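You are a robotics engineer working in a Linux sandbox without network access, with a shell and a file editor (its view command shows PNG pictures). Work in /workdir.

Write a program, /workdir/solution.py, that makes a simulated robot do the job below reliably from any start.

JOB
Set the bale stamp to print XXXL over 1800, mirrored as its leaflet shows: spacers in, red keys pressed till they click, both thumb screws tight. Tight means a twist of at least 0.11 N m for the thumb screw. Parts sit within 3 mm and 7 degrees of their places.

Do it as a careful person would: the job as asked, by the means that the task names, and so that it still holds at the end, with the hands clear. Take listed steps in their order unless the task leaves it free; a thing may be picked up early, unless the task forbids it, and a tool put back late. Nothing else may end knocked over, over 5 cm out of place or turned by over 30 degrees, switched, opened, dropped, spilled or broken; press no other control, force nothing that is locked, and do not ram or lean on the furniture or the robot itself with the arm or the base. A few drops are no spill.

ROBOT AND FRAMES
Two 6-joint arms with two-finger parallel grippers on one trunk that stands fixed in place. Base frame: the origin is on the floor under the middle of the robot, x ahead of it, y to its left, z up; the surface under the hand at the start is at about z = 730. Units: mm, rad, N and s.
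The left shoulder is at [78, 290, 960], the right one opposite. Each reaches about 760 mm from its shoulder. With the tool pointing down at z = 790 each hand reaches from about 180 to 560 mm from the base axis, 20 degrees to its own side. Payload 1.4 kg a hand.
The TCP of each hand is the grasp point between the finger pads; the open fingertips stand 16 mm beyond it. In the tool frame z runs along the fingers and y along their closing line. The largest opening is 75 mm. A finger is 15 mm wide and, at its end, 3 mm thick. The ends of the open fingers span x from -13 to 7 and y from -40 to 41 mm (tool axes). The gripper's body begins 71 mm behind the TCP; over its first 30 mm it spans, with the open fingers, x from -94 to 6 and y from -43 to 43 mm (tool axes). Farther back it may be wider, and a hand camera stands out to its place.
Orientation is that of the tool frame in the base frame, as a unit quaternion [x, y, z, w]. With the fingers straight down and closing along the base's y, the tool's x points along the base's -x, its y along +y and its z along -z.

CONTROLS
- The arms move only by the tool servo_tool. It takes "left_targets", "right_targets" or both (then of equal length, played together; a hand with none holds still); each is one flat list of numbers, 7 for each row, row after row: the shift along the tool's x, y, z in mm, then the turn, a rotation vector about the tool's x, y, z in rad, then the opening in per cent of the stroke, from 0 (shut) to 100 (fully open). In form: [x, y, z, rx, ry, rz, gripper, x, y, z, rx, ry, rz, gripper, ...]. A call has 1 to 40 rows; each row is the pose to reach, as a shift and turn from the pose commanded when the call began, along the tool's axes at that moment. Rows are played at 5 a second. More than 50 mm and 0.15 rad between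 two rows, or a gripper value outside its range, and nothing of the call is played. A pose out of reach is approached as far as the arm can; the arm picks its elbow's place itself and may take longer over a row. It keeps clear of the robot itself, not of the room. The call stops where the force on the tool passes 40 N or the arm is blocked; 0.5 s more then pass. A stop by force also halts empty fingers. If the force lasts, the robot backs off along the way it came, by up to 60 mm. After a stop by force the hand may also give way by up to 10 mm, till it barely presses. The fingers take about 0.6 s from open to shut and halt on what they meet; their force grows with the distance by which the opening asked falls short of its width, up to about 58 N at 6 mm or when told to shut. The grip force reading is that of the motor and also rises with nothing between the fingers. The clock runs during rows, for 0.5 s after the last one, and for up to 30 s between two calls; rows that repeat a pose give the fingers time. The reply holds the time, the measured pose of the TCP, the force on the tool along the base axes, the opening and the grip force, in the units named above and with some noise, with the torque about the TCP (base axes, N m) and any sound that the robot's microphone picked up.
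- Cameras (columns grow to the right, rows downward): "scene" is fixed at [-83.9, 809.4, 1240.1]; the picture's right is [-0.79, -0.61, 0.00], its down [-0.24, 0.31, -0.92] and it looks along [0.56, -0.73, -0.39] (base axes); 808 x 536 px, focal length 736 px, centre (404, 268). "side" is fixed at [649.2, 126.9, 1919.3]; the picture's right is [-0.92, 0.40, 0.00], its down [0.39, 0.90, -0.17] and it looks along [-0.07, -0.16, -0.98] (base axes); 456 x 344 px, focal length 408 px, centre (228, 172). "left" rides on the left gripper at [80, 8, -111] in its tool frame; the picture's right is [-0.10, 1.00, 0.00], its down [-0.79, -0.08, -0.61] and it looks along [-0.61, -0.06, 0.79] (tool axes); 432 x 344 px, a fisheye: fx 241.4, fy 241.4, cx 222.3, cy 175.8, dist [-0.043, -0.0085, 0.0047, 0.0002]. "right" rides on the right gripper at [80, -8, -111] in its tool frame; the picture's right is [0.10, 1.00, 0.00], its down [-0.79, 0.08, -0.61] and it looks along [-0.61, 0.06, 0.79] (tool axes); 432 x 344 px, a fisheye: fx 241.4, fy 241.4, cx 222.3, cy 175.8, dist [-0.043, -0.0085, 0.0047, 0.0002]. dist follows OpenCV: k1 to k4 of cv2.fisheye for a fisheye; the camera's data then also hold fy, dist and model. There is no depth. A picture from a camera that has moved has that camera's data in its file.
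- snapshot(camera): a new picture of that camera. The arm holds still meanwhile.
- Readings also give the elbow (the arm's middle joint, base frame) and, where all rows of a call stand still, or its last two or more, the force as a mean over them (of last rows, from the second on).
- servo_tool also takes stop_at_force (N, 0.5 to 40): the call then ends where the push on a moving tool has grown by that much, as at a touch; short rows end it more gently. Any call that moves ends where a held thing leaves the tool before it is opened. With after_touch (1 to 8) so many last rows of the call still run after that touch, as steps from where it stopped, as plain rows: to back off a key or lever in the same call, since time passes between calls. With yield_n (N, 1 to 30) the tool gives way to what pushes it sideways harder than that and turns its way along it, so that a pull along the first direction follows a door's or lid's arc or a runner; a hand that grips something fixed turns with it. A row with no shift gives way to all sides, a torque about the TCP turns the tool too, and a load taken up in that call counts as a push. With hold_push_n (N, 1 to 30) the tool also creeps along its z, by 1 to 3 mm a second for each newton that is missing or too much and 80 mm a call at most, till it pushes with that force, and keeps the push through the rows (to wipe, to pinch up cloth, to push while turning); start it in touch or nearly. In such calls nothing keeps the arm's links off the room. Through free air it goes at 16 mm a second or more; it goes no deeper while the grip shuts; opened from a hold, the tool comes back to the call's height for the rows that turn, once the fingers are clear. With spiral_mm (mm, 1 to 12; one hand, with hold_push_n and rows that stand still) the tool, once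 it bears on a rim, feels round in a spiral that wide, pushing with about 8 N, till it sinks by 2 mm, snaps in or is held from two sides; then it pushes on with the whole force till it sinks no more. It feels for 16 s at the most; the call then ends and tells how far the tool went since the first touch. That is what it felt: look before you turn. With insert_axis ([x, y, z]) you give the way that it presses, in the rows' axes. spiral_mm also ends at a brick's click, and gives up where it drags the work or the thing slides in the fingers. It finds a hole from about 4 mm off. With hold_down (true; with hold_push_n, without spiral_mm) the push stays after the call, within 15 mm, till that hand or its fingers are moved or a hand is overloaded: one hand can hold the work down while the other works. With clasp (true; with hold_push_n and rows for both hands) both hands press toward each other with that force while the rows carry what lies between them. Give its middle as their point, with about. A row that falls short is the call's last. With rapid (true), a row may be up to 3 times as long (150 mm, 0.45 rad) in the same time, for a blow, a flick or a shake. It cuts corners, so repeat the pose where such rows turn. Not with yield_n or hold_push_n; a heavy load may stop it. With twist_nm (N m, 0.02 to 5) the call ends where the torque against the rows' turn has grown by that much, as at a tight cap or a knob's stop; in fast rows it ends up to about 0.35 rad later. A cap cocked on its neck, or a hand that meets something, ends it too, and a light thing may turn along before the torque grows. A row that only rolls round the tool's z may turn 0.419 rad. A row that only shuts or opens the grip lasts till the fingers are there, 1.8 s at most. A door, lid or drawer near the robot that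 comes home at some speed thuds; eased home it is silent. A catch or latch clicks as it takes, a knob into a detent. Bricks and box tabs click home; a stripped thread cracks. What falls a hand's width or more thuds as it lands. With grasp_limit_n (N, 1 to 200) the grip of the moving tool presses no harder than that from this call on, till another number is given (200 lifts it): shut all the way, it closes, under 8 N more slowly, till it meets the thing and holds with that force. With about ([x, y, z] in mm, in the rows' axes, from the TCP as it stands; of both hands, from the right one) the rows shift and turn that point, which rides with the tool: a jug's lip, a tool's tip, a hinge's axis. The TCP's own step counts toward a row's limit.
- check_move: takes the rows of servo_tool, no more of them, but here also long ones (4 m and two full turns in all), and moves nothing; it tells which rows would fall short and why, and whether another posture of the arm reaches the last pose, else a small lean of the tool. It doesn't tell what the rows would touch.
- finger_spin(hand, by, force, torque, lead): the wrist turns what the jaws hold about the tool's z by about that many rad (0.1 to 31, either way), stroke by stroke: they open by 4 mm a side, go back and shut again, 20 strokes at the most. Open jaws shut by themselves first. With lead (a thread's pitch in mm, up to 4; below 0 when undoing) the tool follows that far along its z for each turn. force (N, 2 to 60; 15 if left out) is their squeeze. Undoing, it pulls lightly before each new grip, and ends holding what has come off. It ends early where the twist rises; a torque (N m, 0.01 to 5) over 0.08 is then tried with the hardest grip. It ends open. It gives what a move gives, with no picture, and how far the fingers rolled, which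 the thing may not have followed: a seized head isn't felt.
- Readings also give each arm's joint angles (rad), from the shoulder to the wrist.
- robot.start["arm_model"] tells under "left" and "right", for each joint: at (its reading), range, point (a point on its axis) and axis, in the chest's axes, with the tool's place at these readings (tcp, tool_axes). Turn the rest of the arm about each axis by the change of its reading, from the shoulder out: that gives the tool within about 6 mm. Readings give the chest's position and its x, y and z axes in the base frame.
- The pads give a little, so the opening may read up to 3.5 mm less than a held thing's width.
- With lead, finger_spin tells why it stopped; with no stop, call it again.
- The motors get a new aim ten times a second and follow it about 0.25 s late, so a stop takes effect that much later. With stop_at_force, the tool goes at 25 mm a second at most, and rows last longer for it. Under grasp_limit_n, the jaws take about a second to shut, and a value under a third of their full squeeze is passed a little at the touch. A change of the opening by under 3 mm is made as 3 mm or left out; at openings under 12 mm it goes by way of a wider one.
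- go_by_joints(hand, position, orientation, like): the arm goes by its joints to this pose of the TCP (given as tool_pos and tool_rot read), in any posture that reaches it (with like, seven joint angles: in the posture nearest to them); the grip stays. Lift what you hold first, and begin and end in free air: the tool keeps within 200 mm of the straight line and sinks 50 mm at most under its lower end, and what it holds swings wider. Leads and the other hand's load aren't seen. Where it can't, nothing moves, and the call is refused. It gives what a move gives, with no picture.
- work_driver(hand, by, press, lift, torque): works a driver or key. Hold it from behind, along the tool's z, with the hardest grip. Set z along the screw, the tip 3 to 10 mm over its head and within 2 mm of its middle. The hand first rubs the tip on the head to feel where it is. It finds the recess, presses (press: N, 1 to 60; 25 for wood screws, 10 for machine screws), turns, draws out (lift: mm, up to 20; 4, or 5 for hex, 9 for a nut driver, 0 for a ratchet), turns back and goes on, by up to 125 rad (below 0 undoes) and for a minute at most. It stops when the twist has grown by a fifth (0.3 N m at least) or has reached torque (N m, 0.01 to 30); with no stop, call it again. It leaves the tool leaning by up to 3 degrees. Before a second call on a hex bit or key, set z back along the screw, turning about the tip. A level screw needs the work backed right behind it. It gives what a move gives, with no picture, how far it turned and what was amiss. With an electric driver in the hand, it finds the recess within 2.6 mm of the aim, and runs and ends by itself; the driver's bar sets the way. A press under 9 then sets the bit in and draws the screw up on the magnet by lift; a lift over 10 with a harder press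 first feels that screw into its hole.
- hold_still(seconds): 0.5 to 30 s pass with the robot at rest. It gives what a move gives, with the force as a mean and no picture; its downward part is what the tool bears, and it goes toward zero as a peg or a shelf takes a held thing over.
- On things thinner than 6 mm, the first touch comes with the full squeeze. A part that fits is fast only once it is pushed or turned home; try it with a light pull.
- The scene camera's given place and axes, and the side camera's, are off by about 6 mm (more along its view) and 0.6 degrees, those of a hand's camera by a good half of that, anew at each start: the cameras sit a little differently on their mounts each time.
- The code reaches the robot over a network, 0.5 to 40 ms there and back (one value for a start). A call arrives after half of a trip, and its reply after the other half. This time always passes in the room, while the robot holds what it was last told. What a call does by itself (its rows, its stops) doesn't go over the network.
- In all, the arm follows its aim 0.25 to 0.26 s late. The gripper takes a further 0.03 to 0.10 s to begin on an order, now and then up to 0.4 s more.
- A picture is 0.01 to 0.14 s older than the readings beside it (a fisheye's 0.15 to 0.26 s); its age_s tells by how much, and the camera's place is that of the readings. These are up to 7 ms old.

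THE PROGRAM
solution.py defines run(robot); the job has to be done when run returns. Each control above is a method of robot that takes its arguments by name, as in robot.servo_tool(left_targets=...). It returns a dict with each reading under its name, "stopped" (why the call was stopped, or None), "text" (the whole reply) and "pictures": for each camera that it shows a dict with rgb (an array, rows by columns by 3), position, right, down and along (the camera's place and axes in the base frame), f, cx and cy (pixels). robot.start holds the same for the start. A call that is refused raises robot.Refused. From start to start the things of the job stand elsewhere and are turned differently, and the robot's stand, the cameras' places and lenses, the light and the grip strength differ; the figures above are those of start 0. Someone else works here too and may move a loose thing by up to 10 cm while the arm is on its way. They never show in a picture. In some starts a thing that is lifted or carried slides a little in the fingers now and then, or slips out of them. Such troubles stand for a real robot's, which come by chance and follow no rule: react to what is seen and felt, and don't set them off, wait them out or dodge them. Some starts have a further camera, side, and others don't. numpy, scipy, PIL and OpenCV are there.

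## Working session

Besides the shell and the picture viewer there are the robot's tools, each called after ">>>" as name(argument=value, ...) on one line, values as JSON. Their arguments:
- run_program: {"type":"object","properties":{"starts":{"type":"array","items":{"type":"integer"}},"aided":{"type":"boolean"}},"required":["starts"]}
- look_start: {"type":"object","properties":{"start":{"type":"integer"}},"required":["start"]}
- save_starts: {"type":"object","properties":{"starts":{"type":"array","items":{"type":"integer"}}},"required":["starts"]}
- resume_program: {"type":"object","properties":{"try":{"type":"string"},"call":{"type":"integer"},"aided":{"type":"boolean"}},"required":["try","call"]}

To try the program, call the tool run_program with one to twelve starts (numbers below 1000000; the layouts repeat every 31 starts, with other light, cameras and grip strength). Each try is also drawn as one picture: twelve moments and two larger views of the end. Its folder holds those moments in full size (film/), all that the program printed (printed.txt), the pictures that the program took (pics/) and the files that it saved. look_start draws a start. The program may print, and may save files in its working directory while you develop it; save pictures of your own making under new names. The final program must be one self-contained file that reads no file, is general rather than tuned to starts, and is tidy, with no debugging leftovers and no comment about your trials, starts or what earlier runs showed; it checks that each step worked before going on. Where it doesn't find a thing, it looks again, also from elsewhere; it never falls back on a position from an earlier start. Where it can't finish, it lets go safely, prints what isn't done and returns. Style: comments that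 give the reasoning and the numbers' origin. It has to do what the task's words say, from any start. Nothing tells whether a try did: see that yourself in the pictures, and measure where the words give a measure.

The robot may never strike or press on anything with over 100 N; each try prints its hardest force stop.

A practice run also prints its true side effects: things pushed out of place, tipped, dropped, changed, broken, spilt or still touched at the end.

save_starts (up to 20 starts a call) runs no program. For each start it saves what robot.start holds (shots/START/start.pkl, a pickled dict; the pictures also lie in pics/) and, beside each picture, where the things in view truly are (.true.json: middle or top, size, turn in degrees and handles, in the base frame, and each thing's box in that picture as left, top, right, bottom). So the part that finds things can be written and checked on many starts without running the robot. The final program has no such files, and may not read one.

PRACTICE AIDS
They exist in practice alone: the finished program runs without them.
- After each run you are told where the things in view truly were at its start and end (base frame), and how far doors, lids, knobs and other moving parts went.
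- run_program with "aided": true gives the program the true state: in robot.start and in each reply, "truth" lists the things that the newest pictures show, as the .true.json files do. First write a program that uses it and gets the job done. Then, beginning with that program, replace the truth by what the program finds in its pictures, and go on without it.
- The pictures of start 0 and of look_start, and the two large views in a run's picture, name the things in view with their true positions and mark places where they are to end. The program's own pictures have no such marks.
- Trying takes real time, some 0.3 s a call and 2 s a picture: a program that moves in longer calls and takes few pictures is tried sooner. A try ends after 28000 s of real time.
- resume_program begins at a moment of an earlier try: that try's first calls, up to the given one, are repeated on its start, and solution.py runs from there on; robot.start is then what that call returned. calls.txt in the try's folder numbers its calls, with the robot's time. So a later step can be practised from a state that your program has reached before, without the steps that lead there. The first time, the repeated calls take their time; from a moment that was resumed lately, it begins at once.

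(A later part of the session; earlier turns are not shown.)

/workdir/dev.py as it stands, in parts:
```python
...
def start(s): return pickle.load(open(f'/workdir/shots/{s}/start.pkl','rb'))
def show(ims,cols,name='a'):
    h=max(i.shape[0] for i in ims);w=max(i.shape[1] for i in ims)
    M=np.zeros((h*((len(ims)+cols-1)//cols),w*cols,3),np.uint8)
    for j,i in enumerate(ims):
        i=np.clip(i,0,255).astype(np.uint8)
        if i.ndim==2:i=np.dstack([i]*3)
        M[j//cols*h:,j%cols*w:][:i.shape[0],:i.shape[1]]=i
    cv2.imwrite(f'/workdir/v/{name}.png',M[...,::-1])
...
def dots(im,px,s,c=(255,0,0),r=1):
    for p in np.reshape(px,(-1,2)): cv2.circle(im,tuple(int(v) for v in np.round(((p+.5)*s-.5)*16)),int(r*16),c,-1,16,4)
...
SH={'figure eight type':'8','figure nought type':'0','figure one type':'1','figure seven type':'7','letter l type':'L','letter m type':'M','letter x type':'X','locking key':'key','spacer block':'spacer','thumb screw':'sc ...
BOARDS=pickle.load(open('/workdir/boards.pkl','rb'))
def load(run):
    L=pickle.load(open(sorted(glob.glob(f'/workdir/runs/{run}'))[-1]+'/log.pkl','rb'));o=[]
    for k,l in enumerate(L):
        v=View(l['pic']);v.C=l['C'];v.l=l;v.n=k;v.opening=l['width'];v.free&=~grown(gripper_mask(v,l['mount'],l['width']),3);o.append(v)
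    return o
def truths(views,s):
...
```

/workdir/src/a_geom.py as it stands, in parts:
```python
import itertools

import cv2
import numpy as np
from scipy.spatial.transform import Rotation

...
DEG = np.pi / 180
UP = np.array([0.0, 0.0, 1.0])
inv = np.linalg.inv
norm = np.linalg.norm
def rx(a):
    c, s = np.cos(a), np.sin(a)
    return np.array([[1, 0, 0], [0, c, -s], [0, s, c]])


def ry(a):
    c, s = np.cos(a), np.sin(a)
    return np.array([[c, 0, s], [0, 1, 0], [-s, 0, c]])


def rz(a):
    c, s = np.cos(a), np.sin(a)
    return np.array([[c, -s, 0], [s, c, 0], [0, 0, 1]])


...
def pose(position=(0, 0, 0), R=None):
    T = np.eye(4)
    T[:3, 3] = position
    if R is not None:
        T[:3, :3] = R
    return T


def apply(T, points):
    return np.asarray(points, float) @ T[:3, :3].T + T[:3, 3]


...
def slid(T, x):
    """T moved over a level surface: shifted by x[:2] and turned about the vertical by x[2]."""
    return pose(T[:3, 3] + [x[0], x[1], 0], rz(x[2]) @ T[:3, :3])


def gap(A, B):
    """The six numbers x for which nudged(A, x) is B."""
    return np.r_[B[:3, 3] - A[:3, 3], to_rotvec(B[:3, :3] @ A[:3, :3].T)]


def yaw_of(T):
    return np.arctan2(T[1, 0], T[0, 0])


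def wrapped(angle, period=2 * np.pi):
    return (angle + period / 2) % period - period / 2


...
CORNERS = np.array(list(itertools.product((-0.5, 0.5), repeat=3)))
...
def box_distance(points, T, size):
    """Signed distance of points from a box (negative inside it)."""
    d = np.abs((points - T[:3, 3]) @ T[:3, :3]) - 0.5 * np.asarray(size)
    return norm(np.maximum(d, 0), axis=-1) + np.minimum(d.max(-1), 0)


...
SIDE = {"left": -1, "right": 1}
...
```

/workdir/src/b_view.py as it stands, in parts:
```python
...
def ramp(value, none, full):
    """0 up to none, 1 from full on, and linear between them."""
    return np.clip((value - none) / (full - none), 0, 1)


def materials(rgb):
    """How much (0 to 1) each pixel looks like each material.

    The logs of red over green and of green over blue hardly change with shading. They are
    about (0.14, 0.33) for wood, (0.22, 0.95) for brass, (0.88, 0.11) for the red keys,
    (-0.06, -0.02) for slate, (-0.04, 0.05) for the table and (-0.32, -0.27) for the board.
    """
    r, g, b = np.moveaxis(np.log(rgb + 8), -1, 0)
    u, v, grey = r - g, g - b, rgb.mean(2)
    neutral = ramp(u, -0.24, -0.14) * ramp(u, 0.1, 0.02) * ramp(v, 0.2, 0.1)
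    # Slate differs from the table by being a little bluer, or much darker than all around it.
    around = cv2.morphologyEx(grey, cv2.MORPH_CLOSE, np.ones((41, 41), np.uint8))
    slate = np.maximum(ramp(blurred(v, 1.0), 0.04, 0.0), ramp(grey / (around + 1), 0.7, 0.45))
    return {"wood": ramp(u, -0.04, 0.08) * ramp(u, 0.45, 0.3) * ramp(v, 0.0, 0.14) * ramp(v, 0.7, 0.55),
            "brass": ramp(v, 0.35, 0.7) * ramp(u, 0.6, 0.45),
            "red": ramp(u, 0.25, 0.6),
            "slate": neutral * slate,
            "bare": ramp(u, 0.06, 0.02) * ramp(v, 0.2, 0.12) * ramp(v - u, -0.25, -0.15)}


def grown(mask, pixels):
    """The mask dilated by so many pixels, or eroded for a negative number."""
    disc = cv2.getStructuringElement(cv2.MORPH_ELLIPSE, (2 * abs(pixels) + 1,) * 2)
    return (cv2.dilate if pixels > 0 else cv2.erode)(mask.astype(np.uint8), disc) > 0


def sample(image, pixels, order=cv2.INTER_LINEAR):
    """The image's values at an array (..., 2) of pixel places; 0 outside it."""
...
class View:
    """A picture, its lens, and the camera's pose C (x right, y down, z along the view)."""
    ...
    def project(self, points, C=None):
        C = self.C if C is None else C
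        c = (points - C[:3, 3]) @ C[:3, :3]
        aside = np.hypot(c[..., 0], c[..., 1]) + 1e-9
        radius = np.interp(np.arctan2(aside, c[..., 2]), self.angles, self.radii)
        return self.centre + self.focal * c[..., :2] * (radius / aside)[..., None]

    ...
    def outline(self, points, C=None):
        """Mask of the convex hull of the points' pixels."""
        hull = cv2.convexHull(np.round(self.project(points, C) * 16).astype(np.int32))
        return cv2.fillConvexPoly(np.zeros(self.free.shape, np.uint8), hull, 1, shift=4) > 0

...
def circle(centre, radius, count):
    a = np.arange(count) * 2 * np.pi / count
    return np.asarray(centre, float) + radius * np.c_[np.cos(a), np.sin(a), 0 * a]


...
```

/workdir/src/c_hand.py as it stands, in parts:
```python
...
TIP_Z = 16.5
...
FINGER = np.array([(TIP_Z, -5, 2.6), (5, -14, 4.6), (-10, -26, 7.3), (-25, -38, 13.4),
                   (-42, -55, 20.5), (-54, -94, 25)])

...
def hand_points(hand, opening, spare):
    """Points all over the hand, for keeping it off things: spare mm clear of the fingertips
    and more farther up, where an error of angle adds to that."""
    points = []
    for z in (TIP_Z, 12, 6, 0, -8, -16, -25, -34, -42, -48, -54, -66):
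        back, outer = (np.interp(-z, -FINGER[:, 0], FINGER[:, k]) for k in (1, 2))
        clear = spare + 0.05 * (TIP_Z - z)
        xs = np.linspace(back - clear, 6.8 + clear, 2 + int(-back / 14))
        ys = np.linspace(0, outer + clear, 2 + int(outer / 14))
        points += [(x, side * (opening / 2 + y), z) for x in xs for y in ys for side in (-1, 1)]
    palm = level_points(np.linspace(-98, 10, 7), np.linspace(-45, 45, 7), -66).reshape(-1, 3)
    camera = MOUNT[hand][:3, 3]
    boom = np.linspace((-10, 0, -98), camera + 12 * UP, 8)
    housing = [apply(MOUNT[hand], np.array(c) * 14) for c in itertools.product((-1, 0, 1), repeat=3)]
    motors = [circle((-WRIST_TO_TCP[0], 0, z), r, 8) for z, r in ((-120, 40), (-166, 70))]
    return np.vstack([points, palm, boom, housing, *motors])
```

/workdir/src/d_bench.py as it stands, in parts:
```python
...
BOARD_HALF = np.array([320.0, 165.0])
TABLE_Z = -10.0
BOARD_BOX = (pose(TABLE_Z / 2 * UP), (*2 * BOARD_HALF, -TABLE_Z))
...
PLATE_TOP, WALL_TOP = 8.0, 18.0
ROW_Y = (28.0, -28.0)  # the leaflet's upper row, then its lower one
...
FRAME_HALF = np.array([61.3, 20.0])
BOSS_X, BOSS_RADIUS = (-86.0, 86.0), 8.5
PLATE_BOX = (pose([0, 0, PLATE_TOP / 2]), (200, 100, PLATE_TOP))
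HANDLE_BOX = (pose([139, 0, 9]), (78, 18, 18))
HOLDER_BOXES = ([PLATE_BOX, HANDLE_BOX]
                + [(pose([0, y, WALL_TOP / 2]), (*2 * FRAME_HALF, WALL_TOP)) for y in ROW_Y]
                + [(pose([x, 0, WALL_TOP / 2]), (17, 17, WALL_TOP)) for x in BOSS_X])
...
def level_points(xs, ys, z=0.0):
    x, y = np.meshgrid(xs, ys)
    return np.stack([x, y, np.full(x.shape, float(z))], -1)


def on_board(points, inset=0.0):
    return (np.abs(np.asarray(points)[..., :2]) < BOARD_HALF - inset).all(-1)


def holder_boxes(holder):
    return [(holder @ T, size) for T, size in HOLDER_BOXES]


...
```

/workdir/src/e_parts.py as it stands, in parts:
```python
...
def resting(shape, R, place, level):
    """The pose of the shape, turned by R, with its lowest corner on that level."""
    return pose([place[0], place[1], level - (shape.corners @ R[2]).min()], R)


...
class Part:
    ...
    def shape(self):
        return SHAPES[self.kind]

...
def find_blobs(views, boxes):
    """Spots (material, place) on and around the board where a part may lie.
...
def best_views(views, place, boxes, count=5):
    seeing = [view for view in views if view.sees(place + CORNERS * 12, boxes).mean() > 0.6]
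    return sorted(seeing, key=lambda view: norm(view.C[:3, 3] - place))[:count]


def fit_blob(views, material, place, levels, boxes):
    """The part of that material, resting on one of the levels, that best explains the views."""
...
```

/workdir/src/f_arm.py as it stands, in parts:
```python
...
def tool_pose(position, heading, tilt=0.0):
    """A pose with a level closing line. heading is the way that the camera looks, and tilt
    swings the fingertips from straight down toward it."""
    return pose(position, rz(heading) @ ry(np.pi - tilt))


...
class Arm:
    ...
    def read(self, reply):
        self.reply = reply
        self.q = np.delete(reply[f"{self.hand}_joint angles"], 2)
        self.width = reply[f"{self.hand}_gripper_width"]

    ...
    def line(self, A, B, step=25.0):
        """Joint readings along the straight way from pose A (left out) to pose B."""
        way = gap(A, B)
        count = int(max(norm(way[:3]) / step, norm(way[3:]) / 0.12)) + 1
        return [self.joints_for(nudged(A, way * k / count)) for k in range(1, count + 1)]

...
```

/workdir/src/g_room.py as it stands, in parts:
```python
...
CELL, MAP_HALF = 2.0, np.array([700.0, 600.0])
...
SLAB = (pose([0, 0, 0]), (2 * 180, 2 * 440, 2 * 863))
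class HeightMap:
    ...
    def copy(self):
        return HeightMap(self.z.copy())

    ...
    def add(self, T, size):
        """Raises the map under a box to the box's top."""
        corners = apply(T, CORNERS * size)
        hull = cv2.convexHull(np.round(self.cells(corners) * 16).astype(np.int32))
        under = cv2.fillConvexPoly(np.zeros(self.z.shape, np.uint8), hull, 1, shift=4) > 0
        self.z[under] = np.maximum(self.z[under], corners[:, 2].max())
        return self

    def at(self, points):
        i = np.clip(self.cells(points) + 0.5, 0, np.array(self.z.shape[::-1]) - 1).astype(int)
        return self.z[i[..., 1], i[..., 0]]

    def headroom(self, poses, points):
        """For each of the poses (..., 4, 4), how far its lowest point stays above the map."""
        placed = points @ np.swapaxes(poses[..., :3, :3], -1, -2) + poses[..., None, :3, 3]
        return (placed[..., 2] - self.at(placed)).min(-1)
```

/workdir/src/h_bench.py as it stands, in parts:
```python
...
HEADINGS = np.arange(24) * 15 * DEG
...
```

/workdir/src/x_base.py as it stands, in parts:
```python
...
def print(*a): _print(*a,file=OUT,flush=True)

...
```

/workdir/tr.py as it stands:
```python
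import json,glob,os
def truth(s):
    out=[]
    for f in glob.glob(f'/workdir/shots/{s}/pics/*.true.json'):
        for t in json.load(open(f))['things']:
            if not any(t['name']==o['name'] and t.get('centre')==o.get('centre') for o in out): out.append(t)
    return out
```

```bash
cd /workdir && cat src/x4.py src/x5.py && cat >> src/g_room.py <<'E'
def clutter(views, boxes):
    """The heights of the board and of the coloured things around it, apart from the boxes.

    A point is taken as solid if most views show neither board, table nor wood there."""
    step = 4
    ground = level_points(*(np.arange(-half, half, step) + (step - CELL) / 2 for half in MAP_HALF))
    beyond = box_distance(ground, *BOARD_BOX)
    # Farther out than the views reach, leaflets and tubs stand on the table.
    z = TABLE_Z + np.clip(beyond - 100, 0, 130) * ramp(ground[..., 1], -200, 100)
    z[on_board(ground, -1)] = 0
    near = (beyond < 130) & (ground[..., 1] > -230)
    points = ground[near] + np.arange(-6, 60, step)[:, None, None] * UP
    solid = count = 0.0
    for view in views:
        free = view.free & ~grown(np.any([view.outline(apply(T, CORNERS * size)) for T, size in boxes], 0), 3)
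        odd = np.clip(1 - view.materials["bare"] - view.materials["wood"], 0, 1)
        pixels, weight = view.project(points), ramp(norm(points - view.C[:3, 3], axis=-1), 600, 330)
        solid, count = solid + weight * sample(odd * free, pixels), count + weight * sample(free, pixels)
    z[near] = np.maximum(z[near], np.where(solid > 0.6 * count + 0.5, points[..., 2] + step, TABLE_Z).max(0))
    return HeightMap(np.kron(z, np.ones((round(step / CELL),) * 2)).astype(np.float32))


E
cat > t19.py <<'E'
from dev import *
boxes=[BOARD_BOX]+holder_boxes(pose([0,60,0]));o=[]
for s in map(int,sys.argv[2:]):
    V=load(f'013_start{s}');TR=truths(V[:12],s);V=V[:12]
    bl=find_blobs(V,boxes);real=[];extra=[];bx=[]
    for st,m,p in bl:
        if min(box_distance(p*[1,1,0],*b) for b in boxes[1:3])<3 or (m=='slate' and st<.25): continue
        vs=best_views(V,p,boxes)
        P=fit_blob(vs,m,p,[z for z,ok in ((0,on_board(p,-6)),(-10,not on_board(p,-3))) if ok],boxes)
        t=min(TR,key=lambda t:norm(t['p']-P.place));d=norm(t['p']-P.place)
        sp=[]
        for v in vs:
            m0=v.outline(apply(P.T,P.shape.corners));ring=grown(m0,5)&~grown(m0,2)&v.free;sp.append(v.materials[m][ring].mean())
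        r=(round(P.score,2),round(np.median(sp),2),P.kind)
        if d<8 or (P.kind=='stand' and on_board(p)): real.append(r);bx.append(P.box)
        else: extra.append(r)
    f=lambda r:r[0]-.5*r[1];g=lambda L:' '.join('%.2f/%.2f/%s'%r for r in L)
    print(s,'real',g(sorted(real,key=f)[:3]),'false',g(sorted(extra,key=f)[-3:]))
    t0=time.time();H=clutter(V,bx+boxes[1:]);o.append(cv2.applyColorMap(np.clip((H.z[130:480,:][::-1]+10)*3,0,255).astype(np.uint8),cv2.COLORMAP_JET)[...,::-1])
print(time.time()-t0);show(o,2,sys.argv[1])
E
python t19.py a 21 17 18 6 > /tmp/a & python t19.py b 16 23 15 28 > /tmp/b; wait; cat /tmp/a /tmp/b
```

```text
def main(robot):
    L=Arm(robot,'left');R=Arm(robot,'right')
    R.jump(pose([280,-380,930],down()))
    rng=np.random.default_rng(1)
    pats=[[(15,25),(15,25),(15,0),(10,0),(5,0),(0,0)],
          [(12,25),(12,25),(12,12),(12,0),(9,0),(6,0),(4,0),(2,0),(0,0),(0,0)],
          [(12,30),(12,30),(12,-20),(12,-20),(12,14),(12,14),(12,0),(8,0),(4,0),(0,0),(0,0)],
          [(12,25),(12,25),(12,0),(12,0),(0,0),(0,0)]]
    for A,T in ((L,pose([430,80,810],down(-70,10))),(L,pose([580,80,810],down(0,35))),(R,pose([380,-130,810],down(80,0)))):
        A.jump(T)
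        for n,pat in enumerate(pats):
          E=[];Q=[]
          for k in range(9):
            G=T.copy();G[:3,3]+=rng.uniform(-3,3,3)
            up=lambda h:ik(A.hand,pose(G[:3,3]+[0,0,h],G[:3,:3]))
            s=np.array([.3,-.5,-.7,1,1,1])
            A.play([fk(A.hand,up(h)+a*1e-3*s) for h,a in pat]);E.append(A.T[:3,3]-G[:3,3]);Q.append(1e3*(A.q-up(0)))
          _print(n,np.mean(E,0),np.std(E,0),np.mean(Q,0).round(),np.std(Q,0).round(1))
FR=np.array([1,5,3,9,7,8])*1e-3
def main(robot):
    arms=setup(robot,('left',));A=arms['left']
    P=find('screw',(221,90));z=pick(A,P,[60*DEG],up=29)
    G=lambda h,hd=150:S.H@tool_pose([-86,0,z+h],hd*DEG)
    go(A,G(0));A.settle(G(22));look(A,'above')
    say('in',A.land(G(13),21*UP));rep(A,'in');h=13.5;Y0=yaw(S.H)
    for k in range(16):
        if k: A.swing(G(h+12));A.land(G(h),12*UP);A.grip(0,4)
        for a in (150,90,30):
            Q=np.array([A.joints_for(G(h-.3,hd)) for hd in np.linspace(a,a-60,9)]);F=Q+FR*np.tanh(np.gradient(Q,axis=0)/.002)
            A.play(list(F[1:])+[F[-1]]*2);r=A.reply;say('  ',(inv(S.H)@A.tool)[:3,3],r['left_contact_force'],r['left_ft_torque'],(1e3*(A.q-Q[-1])).round(),r.get('heard',''),r['stopped'] or '',A.width)
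        A.grip(38);A.settle(G(h+8,-30));v=look(A,'spun')
        t=min([t for t in v.truth if 'screw' in t['name']],key=lambda t:norm(np.array(t['centre'][:2])-[445,186]));say(k,t['centre'],t['yaw'],t['tilt'],t['foot_top_z'])
        h=t['centre'][2]-751
        if abs(yaw(S.H)-Y0)>.3:break
    G=S.H@tool_pose([5,0,9.5+16.5],0);go(A,G,opening=48);A.land(G,25*UP);rep(A,'walls');A.grip(0,5);rep(A,'walls');A.move(shifted(G,50*UP),step=8);rep(A,'lifted');A.settle(shifted(G,35*UP));rep(A,'lifted');LOG.append(dict(pic=robot.snapshot(camera='scene')['pictures']['scene'],tag='scene'))
    G=shifted(G,[-60,0,0]);A.land(G,30*UP);A.grip(48);A.move(shifted(G,70*UP));S.H=shifted(S.H,[-60,0,0]);look(A,'end',10)
21 real 0.51/0.35/narrow 0.55/0.21/narrow 0.53/0.00/narrow false 0.41/0.33/spacer 0.52/0.38/screw 0.49/0.25/screw
17 real 0.58/0.29/spacer 0.66/0.09/spacer 0.64/0.00/narrow false 0.49/0.38/screw 0.42/0.21/spacer 0.47/0.24/screw
18 real 0.57/0.14/spacer 0.61/0.14/spacer 0.58/0.00/narrow false 0.51/0.33/screw 0.47/0.21/spacer 0.50/0.22/screw
6 real 0.53/0.00/screw 0.57/0.07/spacer 0.61/0.00/screw false 0.35/0.29/spacer 0.40/0.37/screw 0.48/0.12/screw
0.7539052963256836
16 real 0.58/0.07/spacer 0.62/0.00/spacer 0.65/0.00/wide false 0.44/0.26/spacer 0.53/0.36/screw 0.50/0.24/screw
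23 real 0.64/0.22/stand 0.65/0.21/wide 0.55/0.00/spacer false 0.42/0.28/spacer 0.49/0.36/screw 0.49/0.24/screw
15 real 0.58/0.12/spacer 0.65/0.24/narrow 0.59/0.00/spacer false 0.46/0.43/screw 0.46/0.20/spacer 0.50/0.25/screw
28 real 0.58/0.12/spacer 0.67/0.10/wide 0.63/0.00/spacer false 0.48/0.42/screw 0.41/0.25/spacer 0.47/0.24/screw
0.7965114116668701
```

View /workdir/v/a.png

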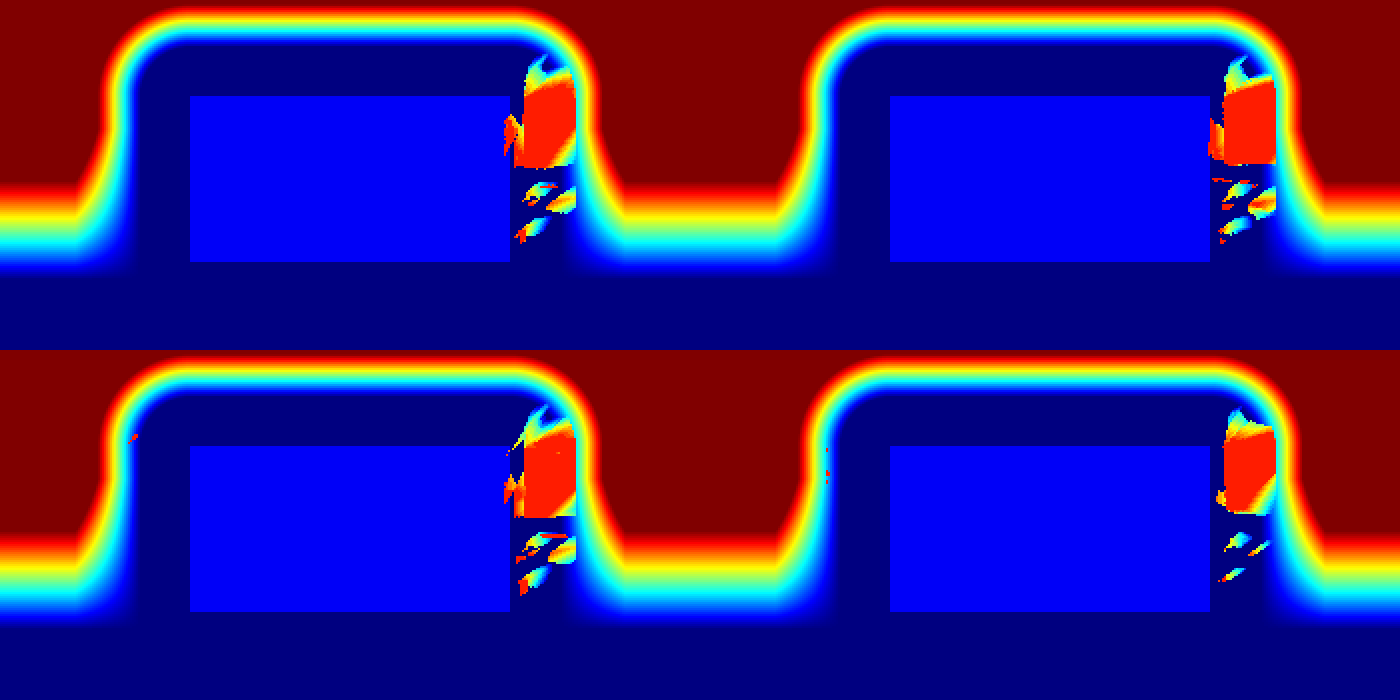

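```bash
cd /workdir && cat > t20.py <<'E'
from dev import *
o=[]
for s in (0,5,12):
    st=start(s);p=st['pictures']['scene'];v=View(p)
    T=pose(st['left_tool_pos'],Rotation.from_quat(st['left_tool_rot']).as_matrix())
    xs=np.arange(130,-130,-.5);zs=np.arange(-200,50,.5);X,Z=np.meshgrid(xs,zs)
    P=np.stack([X,0*X+45,Z],-1);im=(255*(sample(p['rgb'],v.project(apply(T,P)),cv2.INTER_CUBIC).clip(0,255)/255)**.55).astype(np.uint8).copy()
    dots(im,level_points((130-np.arange(-120,121,20))*2,(np.arange(-180,41,20)+200)*2)[...,:2],1,(255,0,0));dots(im,np.array([260,400]),1,(0,255,0),3);o.append(im)
show(o,3)
E
python t20.py
```

```text
(no output)
```

View /workdir/v/a.png

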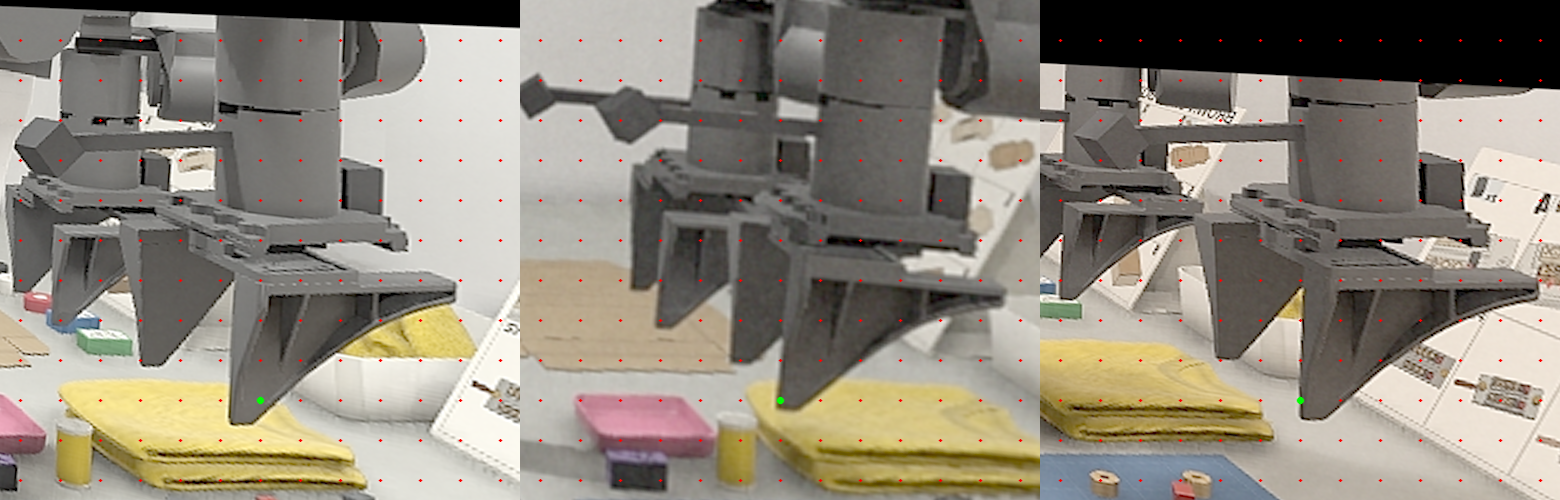

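```bash
cd /workdir && python - <<'E'
s=open('src/g_room.py').read()
s=s[:s.index('def clutter')]+'''def clutter(views, boxes):
    """The heights of the board and of the things around it, apart from the boxes.

    A point is taken as solid if most views show neither board, table nor wood there, and
    if the same holds for all points under it."""
    step = 4
    ground = level_points(*(np.arange(-half, half, step) + (step - CELL) / 2 for half in MAP_HALF))
    beyond = box_distance(ground, *BOARD_BOX)
    near = (beyond < 130) & (ground[..., 1] > -BOARD_HALF[1])
    points = ground[near] + np.arange(step, 64, step)[:, None, None] * UP
    points[..., 2] += TABLE_Z * ~on_board(points)
    solid = count = np.zeros(points.shape[:2])
    for view in views:
        known = np.any([view.outline(apply(T, CORNERS * size)) for T, size in boxes], 0)
        free = view.free & ~grown(known, 3)
        odd = np.clip(1 - view.materials["bare"] - view.materials["wood"], 0, 1)
        pixels, weight = view.project(points), ramp(norm(points - view.C[:3, 3], axis=-1), 600, 330)
        solid, count = solid + weight * sample(odd * free, pixels), count + weight * sample(free, pixels)
    height = np.zeros(near.shape, np.float32)
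    height[near] = step * np.cumprod(solid > 0.5 * count + 0.3, 0).sum(0)
    # Pale tops are carved away, so a thing counts as 10 mm higher than its highest part nearby.
    height = grown(grown(height > 0, -1), 1) * (cv2.dilate(height, np.ones((9, 9))) + 10)
    # Farther out than the views reach, leaflets and tubs stand on the table.
    height = np.maximum(height, np.clip(beyond - 100, 0, 130) * ramp(ground[..., 1], -200, 200))
    height += TABLE_Z * ~on_board(ground, -1)
    return HeightMap(np.kron(height, np.ones((round(step / CELL),) * 2)).astype(np.float32))


'''
open('src/g_room.py','w').write(s)
s=open('src/b_view.py').read()
s=s.replace('''"bare": ramp(u, 0.06, 0.02) * ramp(v, 0.2, 0.12) * ramp(v - u, -0.25, -0.15)}''','''"bare": ramp(u, 0.06, 0.02) * ramp(v, 0.2, 0.12) * ramp(v - u, -0.25, -0.15)
            * np.maximum(ramp(grey, 40, 60), ramp(u, -0.14, -0.24))}''')
open('src/b_view.py','w').write(s)
s=open('src/c_hand.py').read()
s=s.replace("(-42, -55, 20.5), (-54, -94, 25)])","(-42, -55, 20.5), (-55, -94, 25)])").replace("-42, -48, -54, -66):","-42, -48, -55, -66):").replace("clear = spare + 0.05 * (TIP_Z - z)","clear = spare + 0.02 * (TIP_Z - z)")
open('src/c_hand.py','w').write(s)
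E
cat > src/i_plan.py <<'E'
# ======================================================================================
# Planning the grips. A part goes into the holder in one transfer if some grip suits both
# ends. Otherwise it is put down on the way: to turn it, to pass it to the other hand, or
# to roll it onto another face by picking it up at one tilt and putting it down at another.
# ======================================================================================

PINCH = np.array([1.0, 0.0, 11.5])  # the middle of the pads' last 10 mm, in the tool frame
# Beyond these tilts the camera, or the fingers' heel, is lower than the fingertips.
TILTS = np.array([-50, -40, -25, -12, 0, 12, 25, 36]) * DEG
SETTING_HEIGHT = WALL_TOP - PLATE_TOP + 1.5  # fingertips this far up a block clear the walls
QUARTER_TURNED = np.array([[np.argmax((TURNS * (rz(-k * np.pi / 2) @ R)).sum((1, 2))) for R in TURNS]
                           for k in range(4)])

Slot = collections.namedtuple("Slot", "kind T crowded")  # crowded: a block stands on its +x side
Grip = collections.namedtuple("Grip", "cost arm tool opening width")
Transfer = collections.namedtuple("Transfer", "cost grip goal final")  # goal: the part's pose


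def pinching(point, heading, tilt):
    """The tool's pose with its pinch over the point and its fingertips down to the point's level."""
    dip = 5 * np.cos(tilt) + 6 * abs(np.sin(tilt))
    return tool_pose(point + dip * UP, heading, tilt) @ pose(-PINCH)


PINCHINGS = np.array([[pinching(np.zeros(3), heading, tilt) for tilt in TILTS] for heading in HEADINGS])


def raised(poses, by):
    return pose(by * UP) @ poses


def awkwardness(arm, poses):
    """The cost of working at each pose, in transfers; infinite if it or its approach is out of reach."""
    ease = np.minimum(arm.ease(poses), arm.ease(raised(poses, 50)))
    return np.where(ease > 0, 0.3 * ramp(ease, 0.25, 0) + 0.6 * (1 + poses[..., 2, 2]), np.inf)


def twins(kind):
    """The turns about its z that leave a part of that kind looking the same."""
    count = {"L": 1, "1": 1, "wide": 4, "screw": len(HEADINGS)}.get(kind, 2)
    return np.array([pose(R=rz(2 * np.pi * k / count)) for k in range(count)])


def grips(arms, part, heights):
    """All the ways to take hold of the part that are in reach and touch nothing else."""
    shape, R = part.shape, part.T[:3, :3]
    body = apply(part.T, shape.corners[:24])  # all of a block, or the head of a screw
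    middle, foot = body.mean(0), apply(part.T, shape.corners)[:, 2].min()
    if not shape.round:
        axis = R[:, np.argmin(np.abs(R[2]))]
        skews = np.abs(wrapped(HEADINGS, np.pi / 2))
    elif abs(R[2, 2]) < 0.95:
        axis, skews = R[:, 2], np.abs(wrapped(HEADINGS, np.pi)) * 3
    else:
        axis, skews = R[:, 0], 0 * HEADINGS
    tools, costs = [], []
    for height, ahead in itertools.product((2.5, 5, 8, SETTING_HEIGHT), (0, -3, 3.5)):
        if foot + height < body[:, 2].max() - 5.5:
            tool = pose([*middle[:2], foot + height], rz(np.arctan2(axis[1], axis[0]))) @ PINCHINGS
            tool[..., :3, 3] += ahead * np.cross(tool[..., :3, 1], UP)
            off_middle = norm(tool[..., :3, :] @ np.r_[PINCH, 1] - middle, axis=-1)
            # A grip on two corners holds too, but the part may twist in it: a last resort.
            cost = off_middle / (8 if shape.round else 40) + (0.9 * (skews > 0.1) + skews)[:, None]
            tools.append(tool[skews < 0.8].reshape(-1, 4, 4))
            costs.append(cost[skews < 0.8].ravel())
    tools, costs = np.vstack(tools), np.concatenate(costs)
    widths = np.round(np.ptp(tools[:, :3, 1] @ body.T, axis=1))
    found = []
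    for arm, width in itertools.product(arms, np.unique(widths)):
        cost = costs + awkwardness(arm, tools)
        left = np.nonzero((widths == width) & np.isfinite(cost))[0]
        for play, spare, risk in ((5, 4, 0), (4, 1.5, 0.2), (2.2, 0.3, 0.7)):
            clear = heights.headroom(tools[left], hand_points(arm.hand, width + 2 * play, spare)) > 1
            found += [Grip(cost[i] + risk, arm, tools[i], width + 2 * play, width) for i in left[clear]]
            left = left[~clear]
    return found


def setting_costs(arm, slot, tools, heights):
    """The cost of setting a part into its slot with the tool at each of the poses."""
    cost, own = awkwardness(arm, tools), inv(slot.T) @ tools
    if slot.kind == "screw":
        cost[np.abs(own[..., 2, 1]) > 0.05] = np.inf
    else:
        # The pads must hold a block by its depth: that lines it up with the channel.
        cost[np.abs(own[..., 1, 1]) < 0.998] = np.inf
    if slot.crowded:
        # The shut fingers are narrower than the neighbour, so they must not reach over to it.
        z = np.arange(TIP_Z, -20, -1.0)
        rim = np.vstack([np.c_[x + 0 * z, 0 * z, z, 1 + 0 * z]
                         for x in (6.8, np.interp(-z, -FINGER[:, 0], FINGER[:, 1]))])
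        x, _, up, _ = np.moveaxis(own @ rim.T, -2, 0)
        cost[((x > SHAPES[slot.kind].size[0] / 2 + 0.3) & (up < 11)).any(-1)] = np.inf
    usable = np.isfinite(cost)
    clear = heights.headroom(tools[usable], hand_points(arm.hand, 32, 1.5)) > 0.7
    cost[usable] += np.where(clear, 0, np.inf)
    return cost


def parking_costs(arms, heights, keep_off):
    """Free spots on the board, and the cost of each grip there, by arm, spot, heading and tilt."""
    spots = level_points(np.arange(-280, 281, 35), np.arange(-125, 126, 25)).reshape(-1, 3)
    around = spots[:, None] + np.vstack([circle((0, 0, 0), r, 20) for r in (0, 10, 20, 30)])
    spots = spots[np.maximum(heights.at(around), keep_off.at(around)).max(1) < 1]
    tools = np.array([pose(spot + 8 * UP) @ PINCHINGS for spot in spots])
    costs = np.array([awkwardness(arm, tools) for arm in arms])
    for arm, cost in zip(arms, costs):
        usable = np.isfinite(cost)
        clear = heights.headroom(tools[usable], hand_points(arm.hand, 34, 5)) > 2
        cost[usable] += np.where(clear, 0, np.inf)
    return spots, costs


def costs_to_go(arms, kind, slot, parking, heights):
    """What it still costs to set a part that is put down, by spot, the hand's heading, and
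    the part's turn (one of TURNS) relative to that heading. Found by value iteration."""
    shape = SHAPES[kind]
    upright, axis_across = TURNS[:, 2, 2] == 1, TURNS[:, 1, 2] != 0
    held = np.full((len(arms), len(TILTS), len(TURNS)), np.inf)
    for (a, arm), j, ahead in itertools.product(enumerate(arms), np.nonzero(upright)[0], (0, -3, 3.5)):
        own = pose(R=TURNS[j].T) @ pose([ahead, 0, SETTING_HEIGHT - shape.size[2] / 2]) @ PINCHINGS[0]
        tools = (slot.T @ twins(kind))[:, None] @ own
        held[a, :, j] = np.minimum(held[a, :, j], setting_costs(arm, slot, tools, heights).min(0))
    for _ in range(5):
        held[..., axis_across] += 9 if shape.round else 0.1
        pick = (parking[..., None] + held[:, None, None]).min((0, 3))
        to_go = 1 + np.min([np.roll(pick, -6 * k, 1)[..., QUARTER_TURNED[k]] for k in range(4)], 0)
        if shape.round:
            to_go[..., upright] += 1.5  # a screw that is stood on its tip may topple
        put = (parking[..., None] + to_go[:, :, None]).min((1, 2))
        for t, u, quarter in itertools.product(range(len(TILTS)), range(len(TILTS)), (-1, 0, 1)):
            rolled = [np.argmax((TURNS * (ry(quarter * np.pi / 2) @ R)).sum((1, 2))) for R in TURNS]
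            slant = slant_cost(TILTS[t] - TILTS[u] - quarter * np.pi / 2)
            held[:, t] = np.minimum(held[:, t], put[:, u, rolled] + slant)
    return np.minimum(to_go, 9)


def slant_cost(angle):
    """The cost of letting go of a part at a slant; from up to 20 degrees it drops onto its face."""
    return np.where(np.abs(angle) < 20 * DEG, 0.5 * (angle / (20 * DEG)) ** 2, np.inf)


def plan_transfer(arms, part, slot, heights, keep_off=None):
    """The best next transfer of the part toward its slot, or None if it cannot be gripped.

    With a keep_off map the part is only to be put aside, somewhere off that map's heights."""
    options, best = grips(arms, part, heights), Transfer(np.inf, None, None, False)
    goals = slot.T @ twins(part.kind)
    for arm in arms if keep_off is None else []:
        own = [grip for grip in options if grip.arm is arm]
        if own:
            tools = goals[:, None] @ (inv(part.T) @ [grip.tool for grip in own])
            cost = setting_costs(arm, slot, tools, heights) + [grip.cost for grip in own]
            k, i = np.unravel_index(cost.argmin(), cost.shape)
            if cost[k, i] < best.cost:
                best = Transfer(cost[k, i], own[i], goals[k], True)
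    if options and best.cost > 1.2:
        spots, parking = parking_costs(arms, heights, keep_off or heights)
        to_go = costs_to_go(arms, part.kind, slot, parking, heights)
        to_go += norm(spots - part.place, axis=1)[:, None, None] / 2000
        best = best_detour(arms, part, options, spots, parking, to_go, heights, best)
    return best if best.grip else None


def best_detour(arms, part, options, spots, parking, to_go, heights, best):
    """The transfer to a parking spot that beats the best one so far, else that one."""
    @functools.cache
    def put_down(a, t, skew, j):
        cost = parking[a, :, :, t] + np.roll(to_go[..., j], -skew, 1)
        return cost.min(), *np.unravel_index(cost.argmin(), cost.shape)

    skewed = np.array([rz(skew * HEADINGS[1]) @ TURNS for skew in range(6)])
    for grip in sorted(options, key=lambda grip: grip.cost):
        held = inv(grip.tool) @ part.T
        if part.shape.round:
            held = squared(held)
        for t in range(len(TILTS)) if grip.cost + to_go.min() < best.cost else []:
            traces = (skewed * (PINCHINGS[0, t] @ held)[:3, :3]).sum((2, 3))
            skew, j = np.unravel_index(traces.argmax(), traces.shape)
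            cost, s, h = put_down(arms.index(grip.arm), t, skew, j)
            cost += grip.cost + slant_cost(np.arccos(min((traces.max() - 1) / 2, 1)))
            if cost < best.cost:
                goal = resting(part.shape, (PINCHINGS[h, t] @ held)[:3, :3], spots[s], 0)
                if heights.headroom(goal @ inv(held), hand_points(grip.arm.hand, grip.opening, 2)) > 1.5:
                    best = Transfer(cost, grip, goal @ inv(held) @ inv(grip.tool) @ part.T, False)
    return best


def squared(held):
    """A round part's pose in the hand, spun so that its y lies along the closing line."""
    return held @ pose(R=rz(np.arctan2(-held[1, 0], held[1, 1])))


E
python - <<'E'
s=open('/workdir/src/a_geom.py').read()
s=s.replace("import itertools\n","import collections\nimport functools\nimport itertools\n")
open('/workdir/src/a_geom.py','w').write(s)
E
cat > src/j_drag.py <<'E'
# ======================================================================================
# Where the holder has to lie. Blocks are set with the hand turned along the rows, and the
# screws are turned with it upright, and both shorten the reach. So a holder that lies far
# off is first drawn nearer, as a person would do.
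# ======================================================================================

# The leaflet's rows from the handle's end on, which is the order in which they print.
ROWS = (("X", "X", "X", "L", "spacer", "key"), ("1", "8", "0", "0", "spacer", "key"))
SCREW_ENTERED, SCREW_HOME = 25.7, 20.0  # height of its middle at the thread's start and end
HEAD_GRIP = 6.5 + PINCH[2] - 0.4  # the upright TCP's height over a screw's middle


def longest_run(usable):
    """The first index and the length of the longest run of True in a cyclic array."""
    runs = np.array([np.cumprod(np.roll(usable, -k, -1), -1).sum(-1) for k in range(usable.shape[-1])])
    return runs.argmax(0), runs.max(0)


def holder_costs(arms, holders):
    """How awkward the whole job is with the holder at each of the poses (n, 4, 4)."""
    cost = 0.0
    for x, y in itertools.product((-48, 0, 45), ROW_Y):
        tools = holders[:, None, None] @ pose([x, y, WALL_TOP + 1.5]) @ PINCHINGS[::12, 4:7]
        each = np.array([awkwardness(arm, tools).min(1) for arm in arms])
        cost += np.minimum(each.min(0), 1.5).mean(1) + np.minimum(each.min((0, 2)), 4)
    for x in BOSS_X:
        tools = holders[:, None] @ pose([x, 0, WALL_TOP + 5]) @ PINCHINGS[:, 4]
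        stroke = np.max([longest_run(arm.ease(tools) > 0.08)[1] for arm in arms], 0)
        cost += 0.7 * ramp(stroke, 13, 7) + 8 * ramp(stroke, 8, 4)
    return cost


def plan_drag(arms, holder, fixed, movable):
    """The holder's poses along the best way to where the job is easiest; it has to keep off
    the fixed parts, and each movable one on the way costs a transfer."""
    xs, ys, yaws = np.arange(-60, 131, 10), np.arange(-170, 21, 10), np.arange(-25, 26, 5) * DEG
    steps = np.stack(np.meshgrid(xs, ys, yaws, indexing="ij"), -1)
    poses = np.array([slid(holder, step) for step in steps.reshape(-1, 3)])

    def room(part):
        corners = inv(poses) @ np.c_[apply(part.T, part.shape.corners) * [1, 1, 0] + 4 * UP,
                                     np.ones(len(part.shape.corners))].T
        return np.min([box_distance(np.swapaxes(corners[:, :3], 1, 2), *box).min(1)
                       for box in (PLATE_BOX, HANDLE_BOX)], 0)

    toll = 0.025 + sum(0.15 * ramp(room(part), 14, 6) + 50 * (room(part) < 5) for part in fixed)
    plate = np.swapaxes(poses[:, :3] @ np.c_[CORNERS * PLATE_BOX[1], np.ones(8)].T, 1, 2)
    toll = toll + 50 * ~on_board(plate, 5).all(1)
    touched = np.array([room(part) < 10 for part in movable]).reshape(len(movable), len(poses))
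    index = np.arange(len(poses)).reshape(steps.shape[:3])
    edges = []
    for move in itertools.product((-1, 0, 1), repeat=3):
        a, b = (index[tuple(slice(max(k * m, 0), min(k * m, 0) or None) for m in move)].ravel()
                for k in (-1, 1))
        edges.append((toll[b] * norm(move) + 0.4 * (touched[:, b] & ~touched[:, a]).sum(0), a, b))
    weight, a, b = np.concatenate(edges, 1)
    start = norm(steps, axis=-1).argmin()
    length, before = csgraph.dijkstra(csr_matrix((weight, (a.astype(int), b.astype(int)))),
                                      indices=start, return_predecessors=True)
    way = [np.argmin(length + holder_costs(arms, poses) + 0.5 * (index.ravel() != start))]
    while way[-1] != start:
        way.append(before[way[-1]])
    return poses[way[::-1]], [part for part, hit in zip(movable, touched) if hit[way[:-1]].any()]


def drag_grip(arms, way, heights):
    """The best grip, over the near channel's frame, for taking the holder along that way."""
    best, width = Grip(np.inf, None, None, 0, 0), 2 * FRAME_HALF[1]
    own = HeightMap()
    for box in HOLDER_BOXES:
        own.add(*box)
    for arm, x, heading, tilt in itertools.product(arms, range(-40, 41, 20), (0, np.pi), (0, 12, 22, 31)):
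        tool = pinching(np.array([x, ROW_Y[1], PLATE_TOP + 2.5]), heading, tilt * DEG)
        points = hand_points(arm.hand, width + 7, 0.5)
        if own.headroom(tool, points) > 1 and heights.headroom(way @ tool, points).min() > 1:
            cost = awkwardness(arm, way @ tool).max() + abs(x - 15) / 400
            best = min(best, Grip(cost, arm, tool, width + 7, width), key=lambda grip: grip.cost)
    return best


E
python - <<'E'
s=open('/workdir/src/a_geom.py').read()
s=s.replace("from scipy.spatial","from scipy.sparse import csgraph, csr_matrix\nfrom scipy.spatial")
open('/workdir/src/a_geom.py','w').write(s)
E
cat > plansim.py <<'E'
from dev import *
import tr
class R: pass
def world(s):
    W=BOARDS[s%31];r=R();r.start=start(s);arms=[Arm(r,h,W) for h in SIDE];parts=[];rng=np.random.default_rng(s)
    for t in tr.truth(s):
        k=SH.get(t['name'])
        if k is None or k in '7M': continue
        p=apply(inv(W),t['centre']);yaw=t['yaw']*DEG-yaw_of(W);Rm=rz(yaw)
        if t['tilt']>170: Rm=Rm@rx(np.pi)
        elif t['tilt']>20:
            out=p[:2]-np.clip(p[:2],-BOARD_HALF,BOARD_HALF);a=np.arctan2(out[1],out[0]);a+=wrapped(yaw-a,np.pi/2)
            flat=k!='screw' and abs(2*(p[2]+10)-SHAPES[k].size[0])<abs(2*(p[2]+10)-22)
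            Rm=rz(a)@ry(t['tilt']*DEG)@rz(np.pi*rng.integers(2)+(0 if flat else np.pi/2))
        parts.append(Part(k,resting(SHAPES[k],Rm,p,0 if p[2]>6 else -10),1))
    for k,p,y in(('7',(-126,-115),.5),('M',(-64,-50),.1),('stand',(245,100),0),('stand',(245,20),0)): parts.append(Part(k,resting(SHAPES[k],rz(y),p,0),1))
    fixed=clutter([],[]).add(pose([382,-22,17]),(30,30,55)).add(pose([378,-100,5]),(28,45,40)).add(pose([440,140,20]),(180,200,60)).add(inv(W)@SLAB[0],SLAB[1])
    return arms,parts,fixed
def sim(s):
    arms,parts,fixed=world(s);H=pose([0,60,0]);log=[];fx=parts[-4:];loose=parts[:-4]
    def hm(H,*wo):
        h=fixed.copy()
        for b in (holder_boxes(H) if H is not None else [])+[p.box for p in parts if p not in wo]: h.add(*b)
        return h
    way,block=plan_drag(arms,H,fx,loose);g=drag_grip(arms,way,hm(None,*block));H0=H;H=way[-1]
    log.append(f'H{gap(H0,H)[:2].round()}{yaw_of(H)/DEG:.0f} n{len(way)} g{g.cost:.1f}')
    slots=[]
    for r,row in enumerate(ROWS):
        x=55
        for i,k in enumerate(row):
            w=SHAPES[k].size;slots.append(({'spacer':1,'key':2}.get(k,0),Slot(k,H@pose([x-w[0]/2,ROW_Y[r],8+w[2]/2]),i>0)));x-=w[0]
    slots=[q for _,q in sorted(slots,key=lambda a:a[0])]+[Slot('screw',H@pose([x,0,SCREW_ENTERED]),False) for x in BOSS_X]
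    keep=HeightMap()
    for T in way:
        for b in holder_boxes(T)[:2]: keep.add(*b)
    def tag(p,t): return f"{t.grip.arm.hand[0]}{np.degrees(np.arcsin(t.grip.tool[2,0]))*-1:.0f}"+('!' if t.grip.cost>.9 else '')
    for p in block:
        t=plan_transfer(arms,p,[q for q in slots if q.kind==p.kind][0],hm(H0,p),keep)
        if t is None: log.append('NOCLEAR'+p.kind);continue
        p.T=t.goal;log.append('clear'+p.kind[0])
    n=0
    for q in slots:
        seq=''
        for it in range(7):
            c=[(plan_transfer(arms,p,q,hm(H,p)),p) for p in loose if p.kind==q.kind];c=[a for a in c if a[0]]
            if not c: seq+=' FAIL';break
            t,p=min(c,key=lambda a:a[0].cost);seq+=tag(p,t);p.T=t.goal;n+=1
            if t.final: loose.remove(p);break
        else: seq+=' LOOP'
        log.append(q.kind[:2]+':'+seq)
    print(s,n,' '.join(log),flush=True)
if __name__=='__main__':
    t0=time.time()
    for s in sys.argv[1:]: sim(int(s))
    print(time.time()-t0)
E
python plansim.py 0 9 17
```

```text
0 28 H[120. -70.]25 n13 g0.1 clear8 X:r12 X:l36 X:l25 L:l0l25 1:l25r0 8:r0 0:l25 0:l36l-12l0l0l0l0l0 LOOP sp:r12 sp:r36l36l0l0l0l0l0 LOOP ke:r12 ke:r25 sc:l12 sc:r12
9 16 H[ 120. -100.]10 n17 g0.4 cleark X:r0 X:r0 X:l0r0 L:l25r0 1:r36 8:r36 0:r0 0:r12 sp:l25r0 sp: FAIL ke:r0 ke:r0 sc:r12 sc:r-12
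17 35 H[  0. -10.]0 n2 g0.0 X:l0 X:l12 X:l12 L:l0l-40l-12l0l0l0l0 LOOP 1:l0 8:l-25!l36l25 0:l12 0:l12 sp:l-12 sp:l-25l36l0l0l0l0l0 LOOP ke:l-12l-12 ke:r-25l36l0l-12l-12l12l12 LOOP sc:l-12 sc:r25
50.59279680252075
```

```bash
cd /workdir && cat > t21.py <<'E'
from plansim import *
arms,parts,fixed=world(0);H=pose([0,20,0]);h=fixed.copy()
for b in holder_boxes(H): h.add(*b)
p=[p for p in parts if p.kind=='spacer' and p.T[2,2]<.5][0];q=Slot('spacer',H@pose([-30,28,18.5]),True)
for it in range(5):
    print(p.place,p.T[:3,:3].ravel());t=plan_transfer(arms,p,q,h);print(t.cost,t.grip.cost,t.final,-np.degrees(np.arcsin(t.grip.tool[2,0])),-np.degrees(np.arcsin((t.goal@inv(p.T)@t.grip.tool)[2,0])));p.T=t.goal
    if t.final: break
for t,P in zip(TILTS,PINCHINGS[0]): print(round(t/DEG),[HeightMap().headroom(P,hand_points('left',32,s)).round(1)-10 for s in (0,2,5)],end=' ')
E
python t21.py
```

```text
[311. 194.   1.] [ 0.91  0.    0.41 -0.41 -0.    0.91  0.   -1.    0.  ]
3.1697249598418162 0.3221563311684541 False 36.000000000000014 36.000000000000014
[210. -25.  11.] [-0.26 -0.   -0.97  0.97  0.   -0.26  0.   -1.    0.  ]
1.6934349625176766 0.15388471551577093 False 36.000000000000014 -39.999999999999986
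[ 175.   -100.     12.85] [ 0.97 -0.25 -0.06  0.26  0.94  0.23  0.   -0.24  0.97]
1.140735568667125 0.0037688505626421787 False 7.016709298534876e-15 12.0
[ 175.   -100.     10.88] [ 0.97  0.26  0.01 -0.26  0.97  0.03  0.   -0.03  1.  ]
1.1448068583154318 0.02193745368570066 False 7.016709298534876e-15 6.994404247090747e-15
[ 175.   -100.     10.88] [-0.97  0.26  0.01 -0.26 -0.97 -0.03  0.   -0.03  1.  ]
1.1448068583154318 0.02193745368570066 False 7.016709298534876e-15 7.024083137657615e-15
-50 [np.float64(-23.3), np.float64(-24.8), np.float64(-27.1)] -40 [np.float64(-3.4000000000000004), np.float64(-4.6), np.float64(-6.6)] -25 [np.float64(0.0), np.float64(-0.8000000000000007), np.float64(-2.0999999999999996)] -12 [np.float64(0.0), np.float64(-0.40000000000000036), np.float64(-1.0)] 0 [np.float64(0.0), np.float64(0.0), np.float64(0.0)] 12 [np.float64(0.0), np.float64(-0.40000000000000036), np.float64(-1.0)] 25 [np.float64(0.09999999999999964), np.float64(-0.8000000000000007), np.float64(-2.0)] 36 [np.float64(0.09999999999999964), np.float64(-1.0999999999999996), np.float64(-2.8)] 
```

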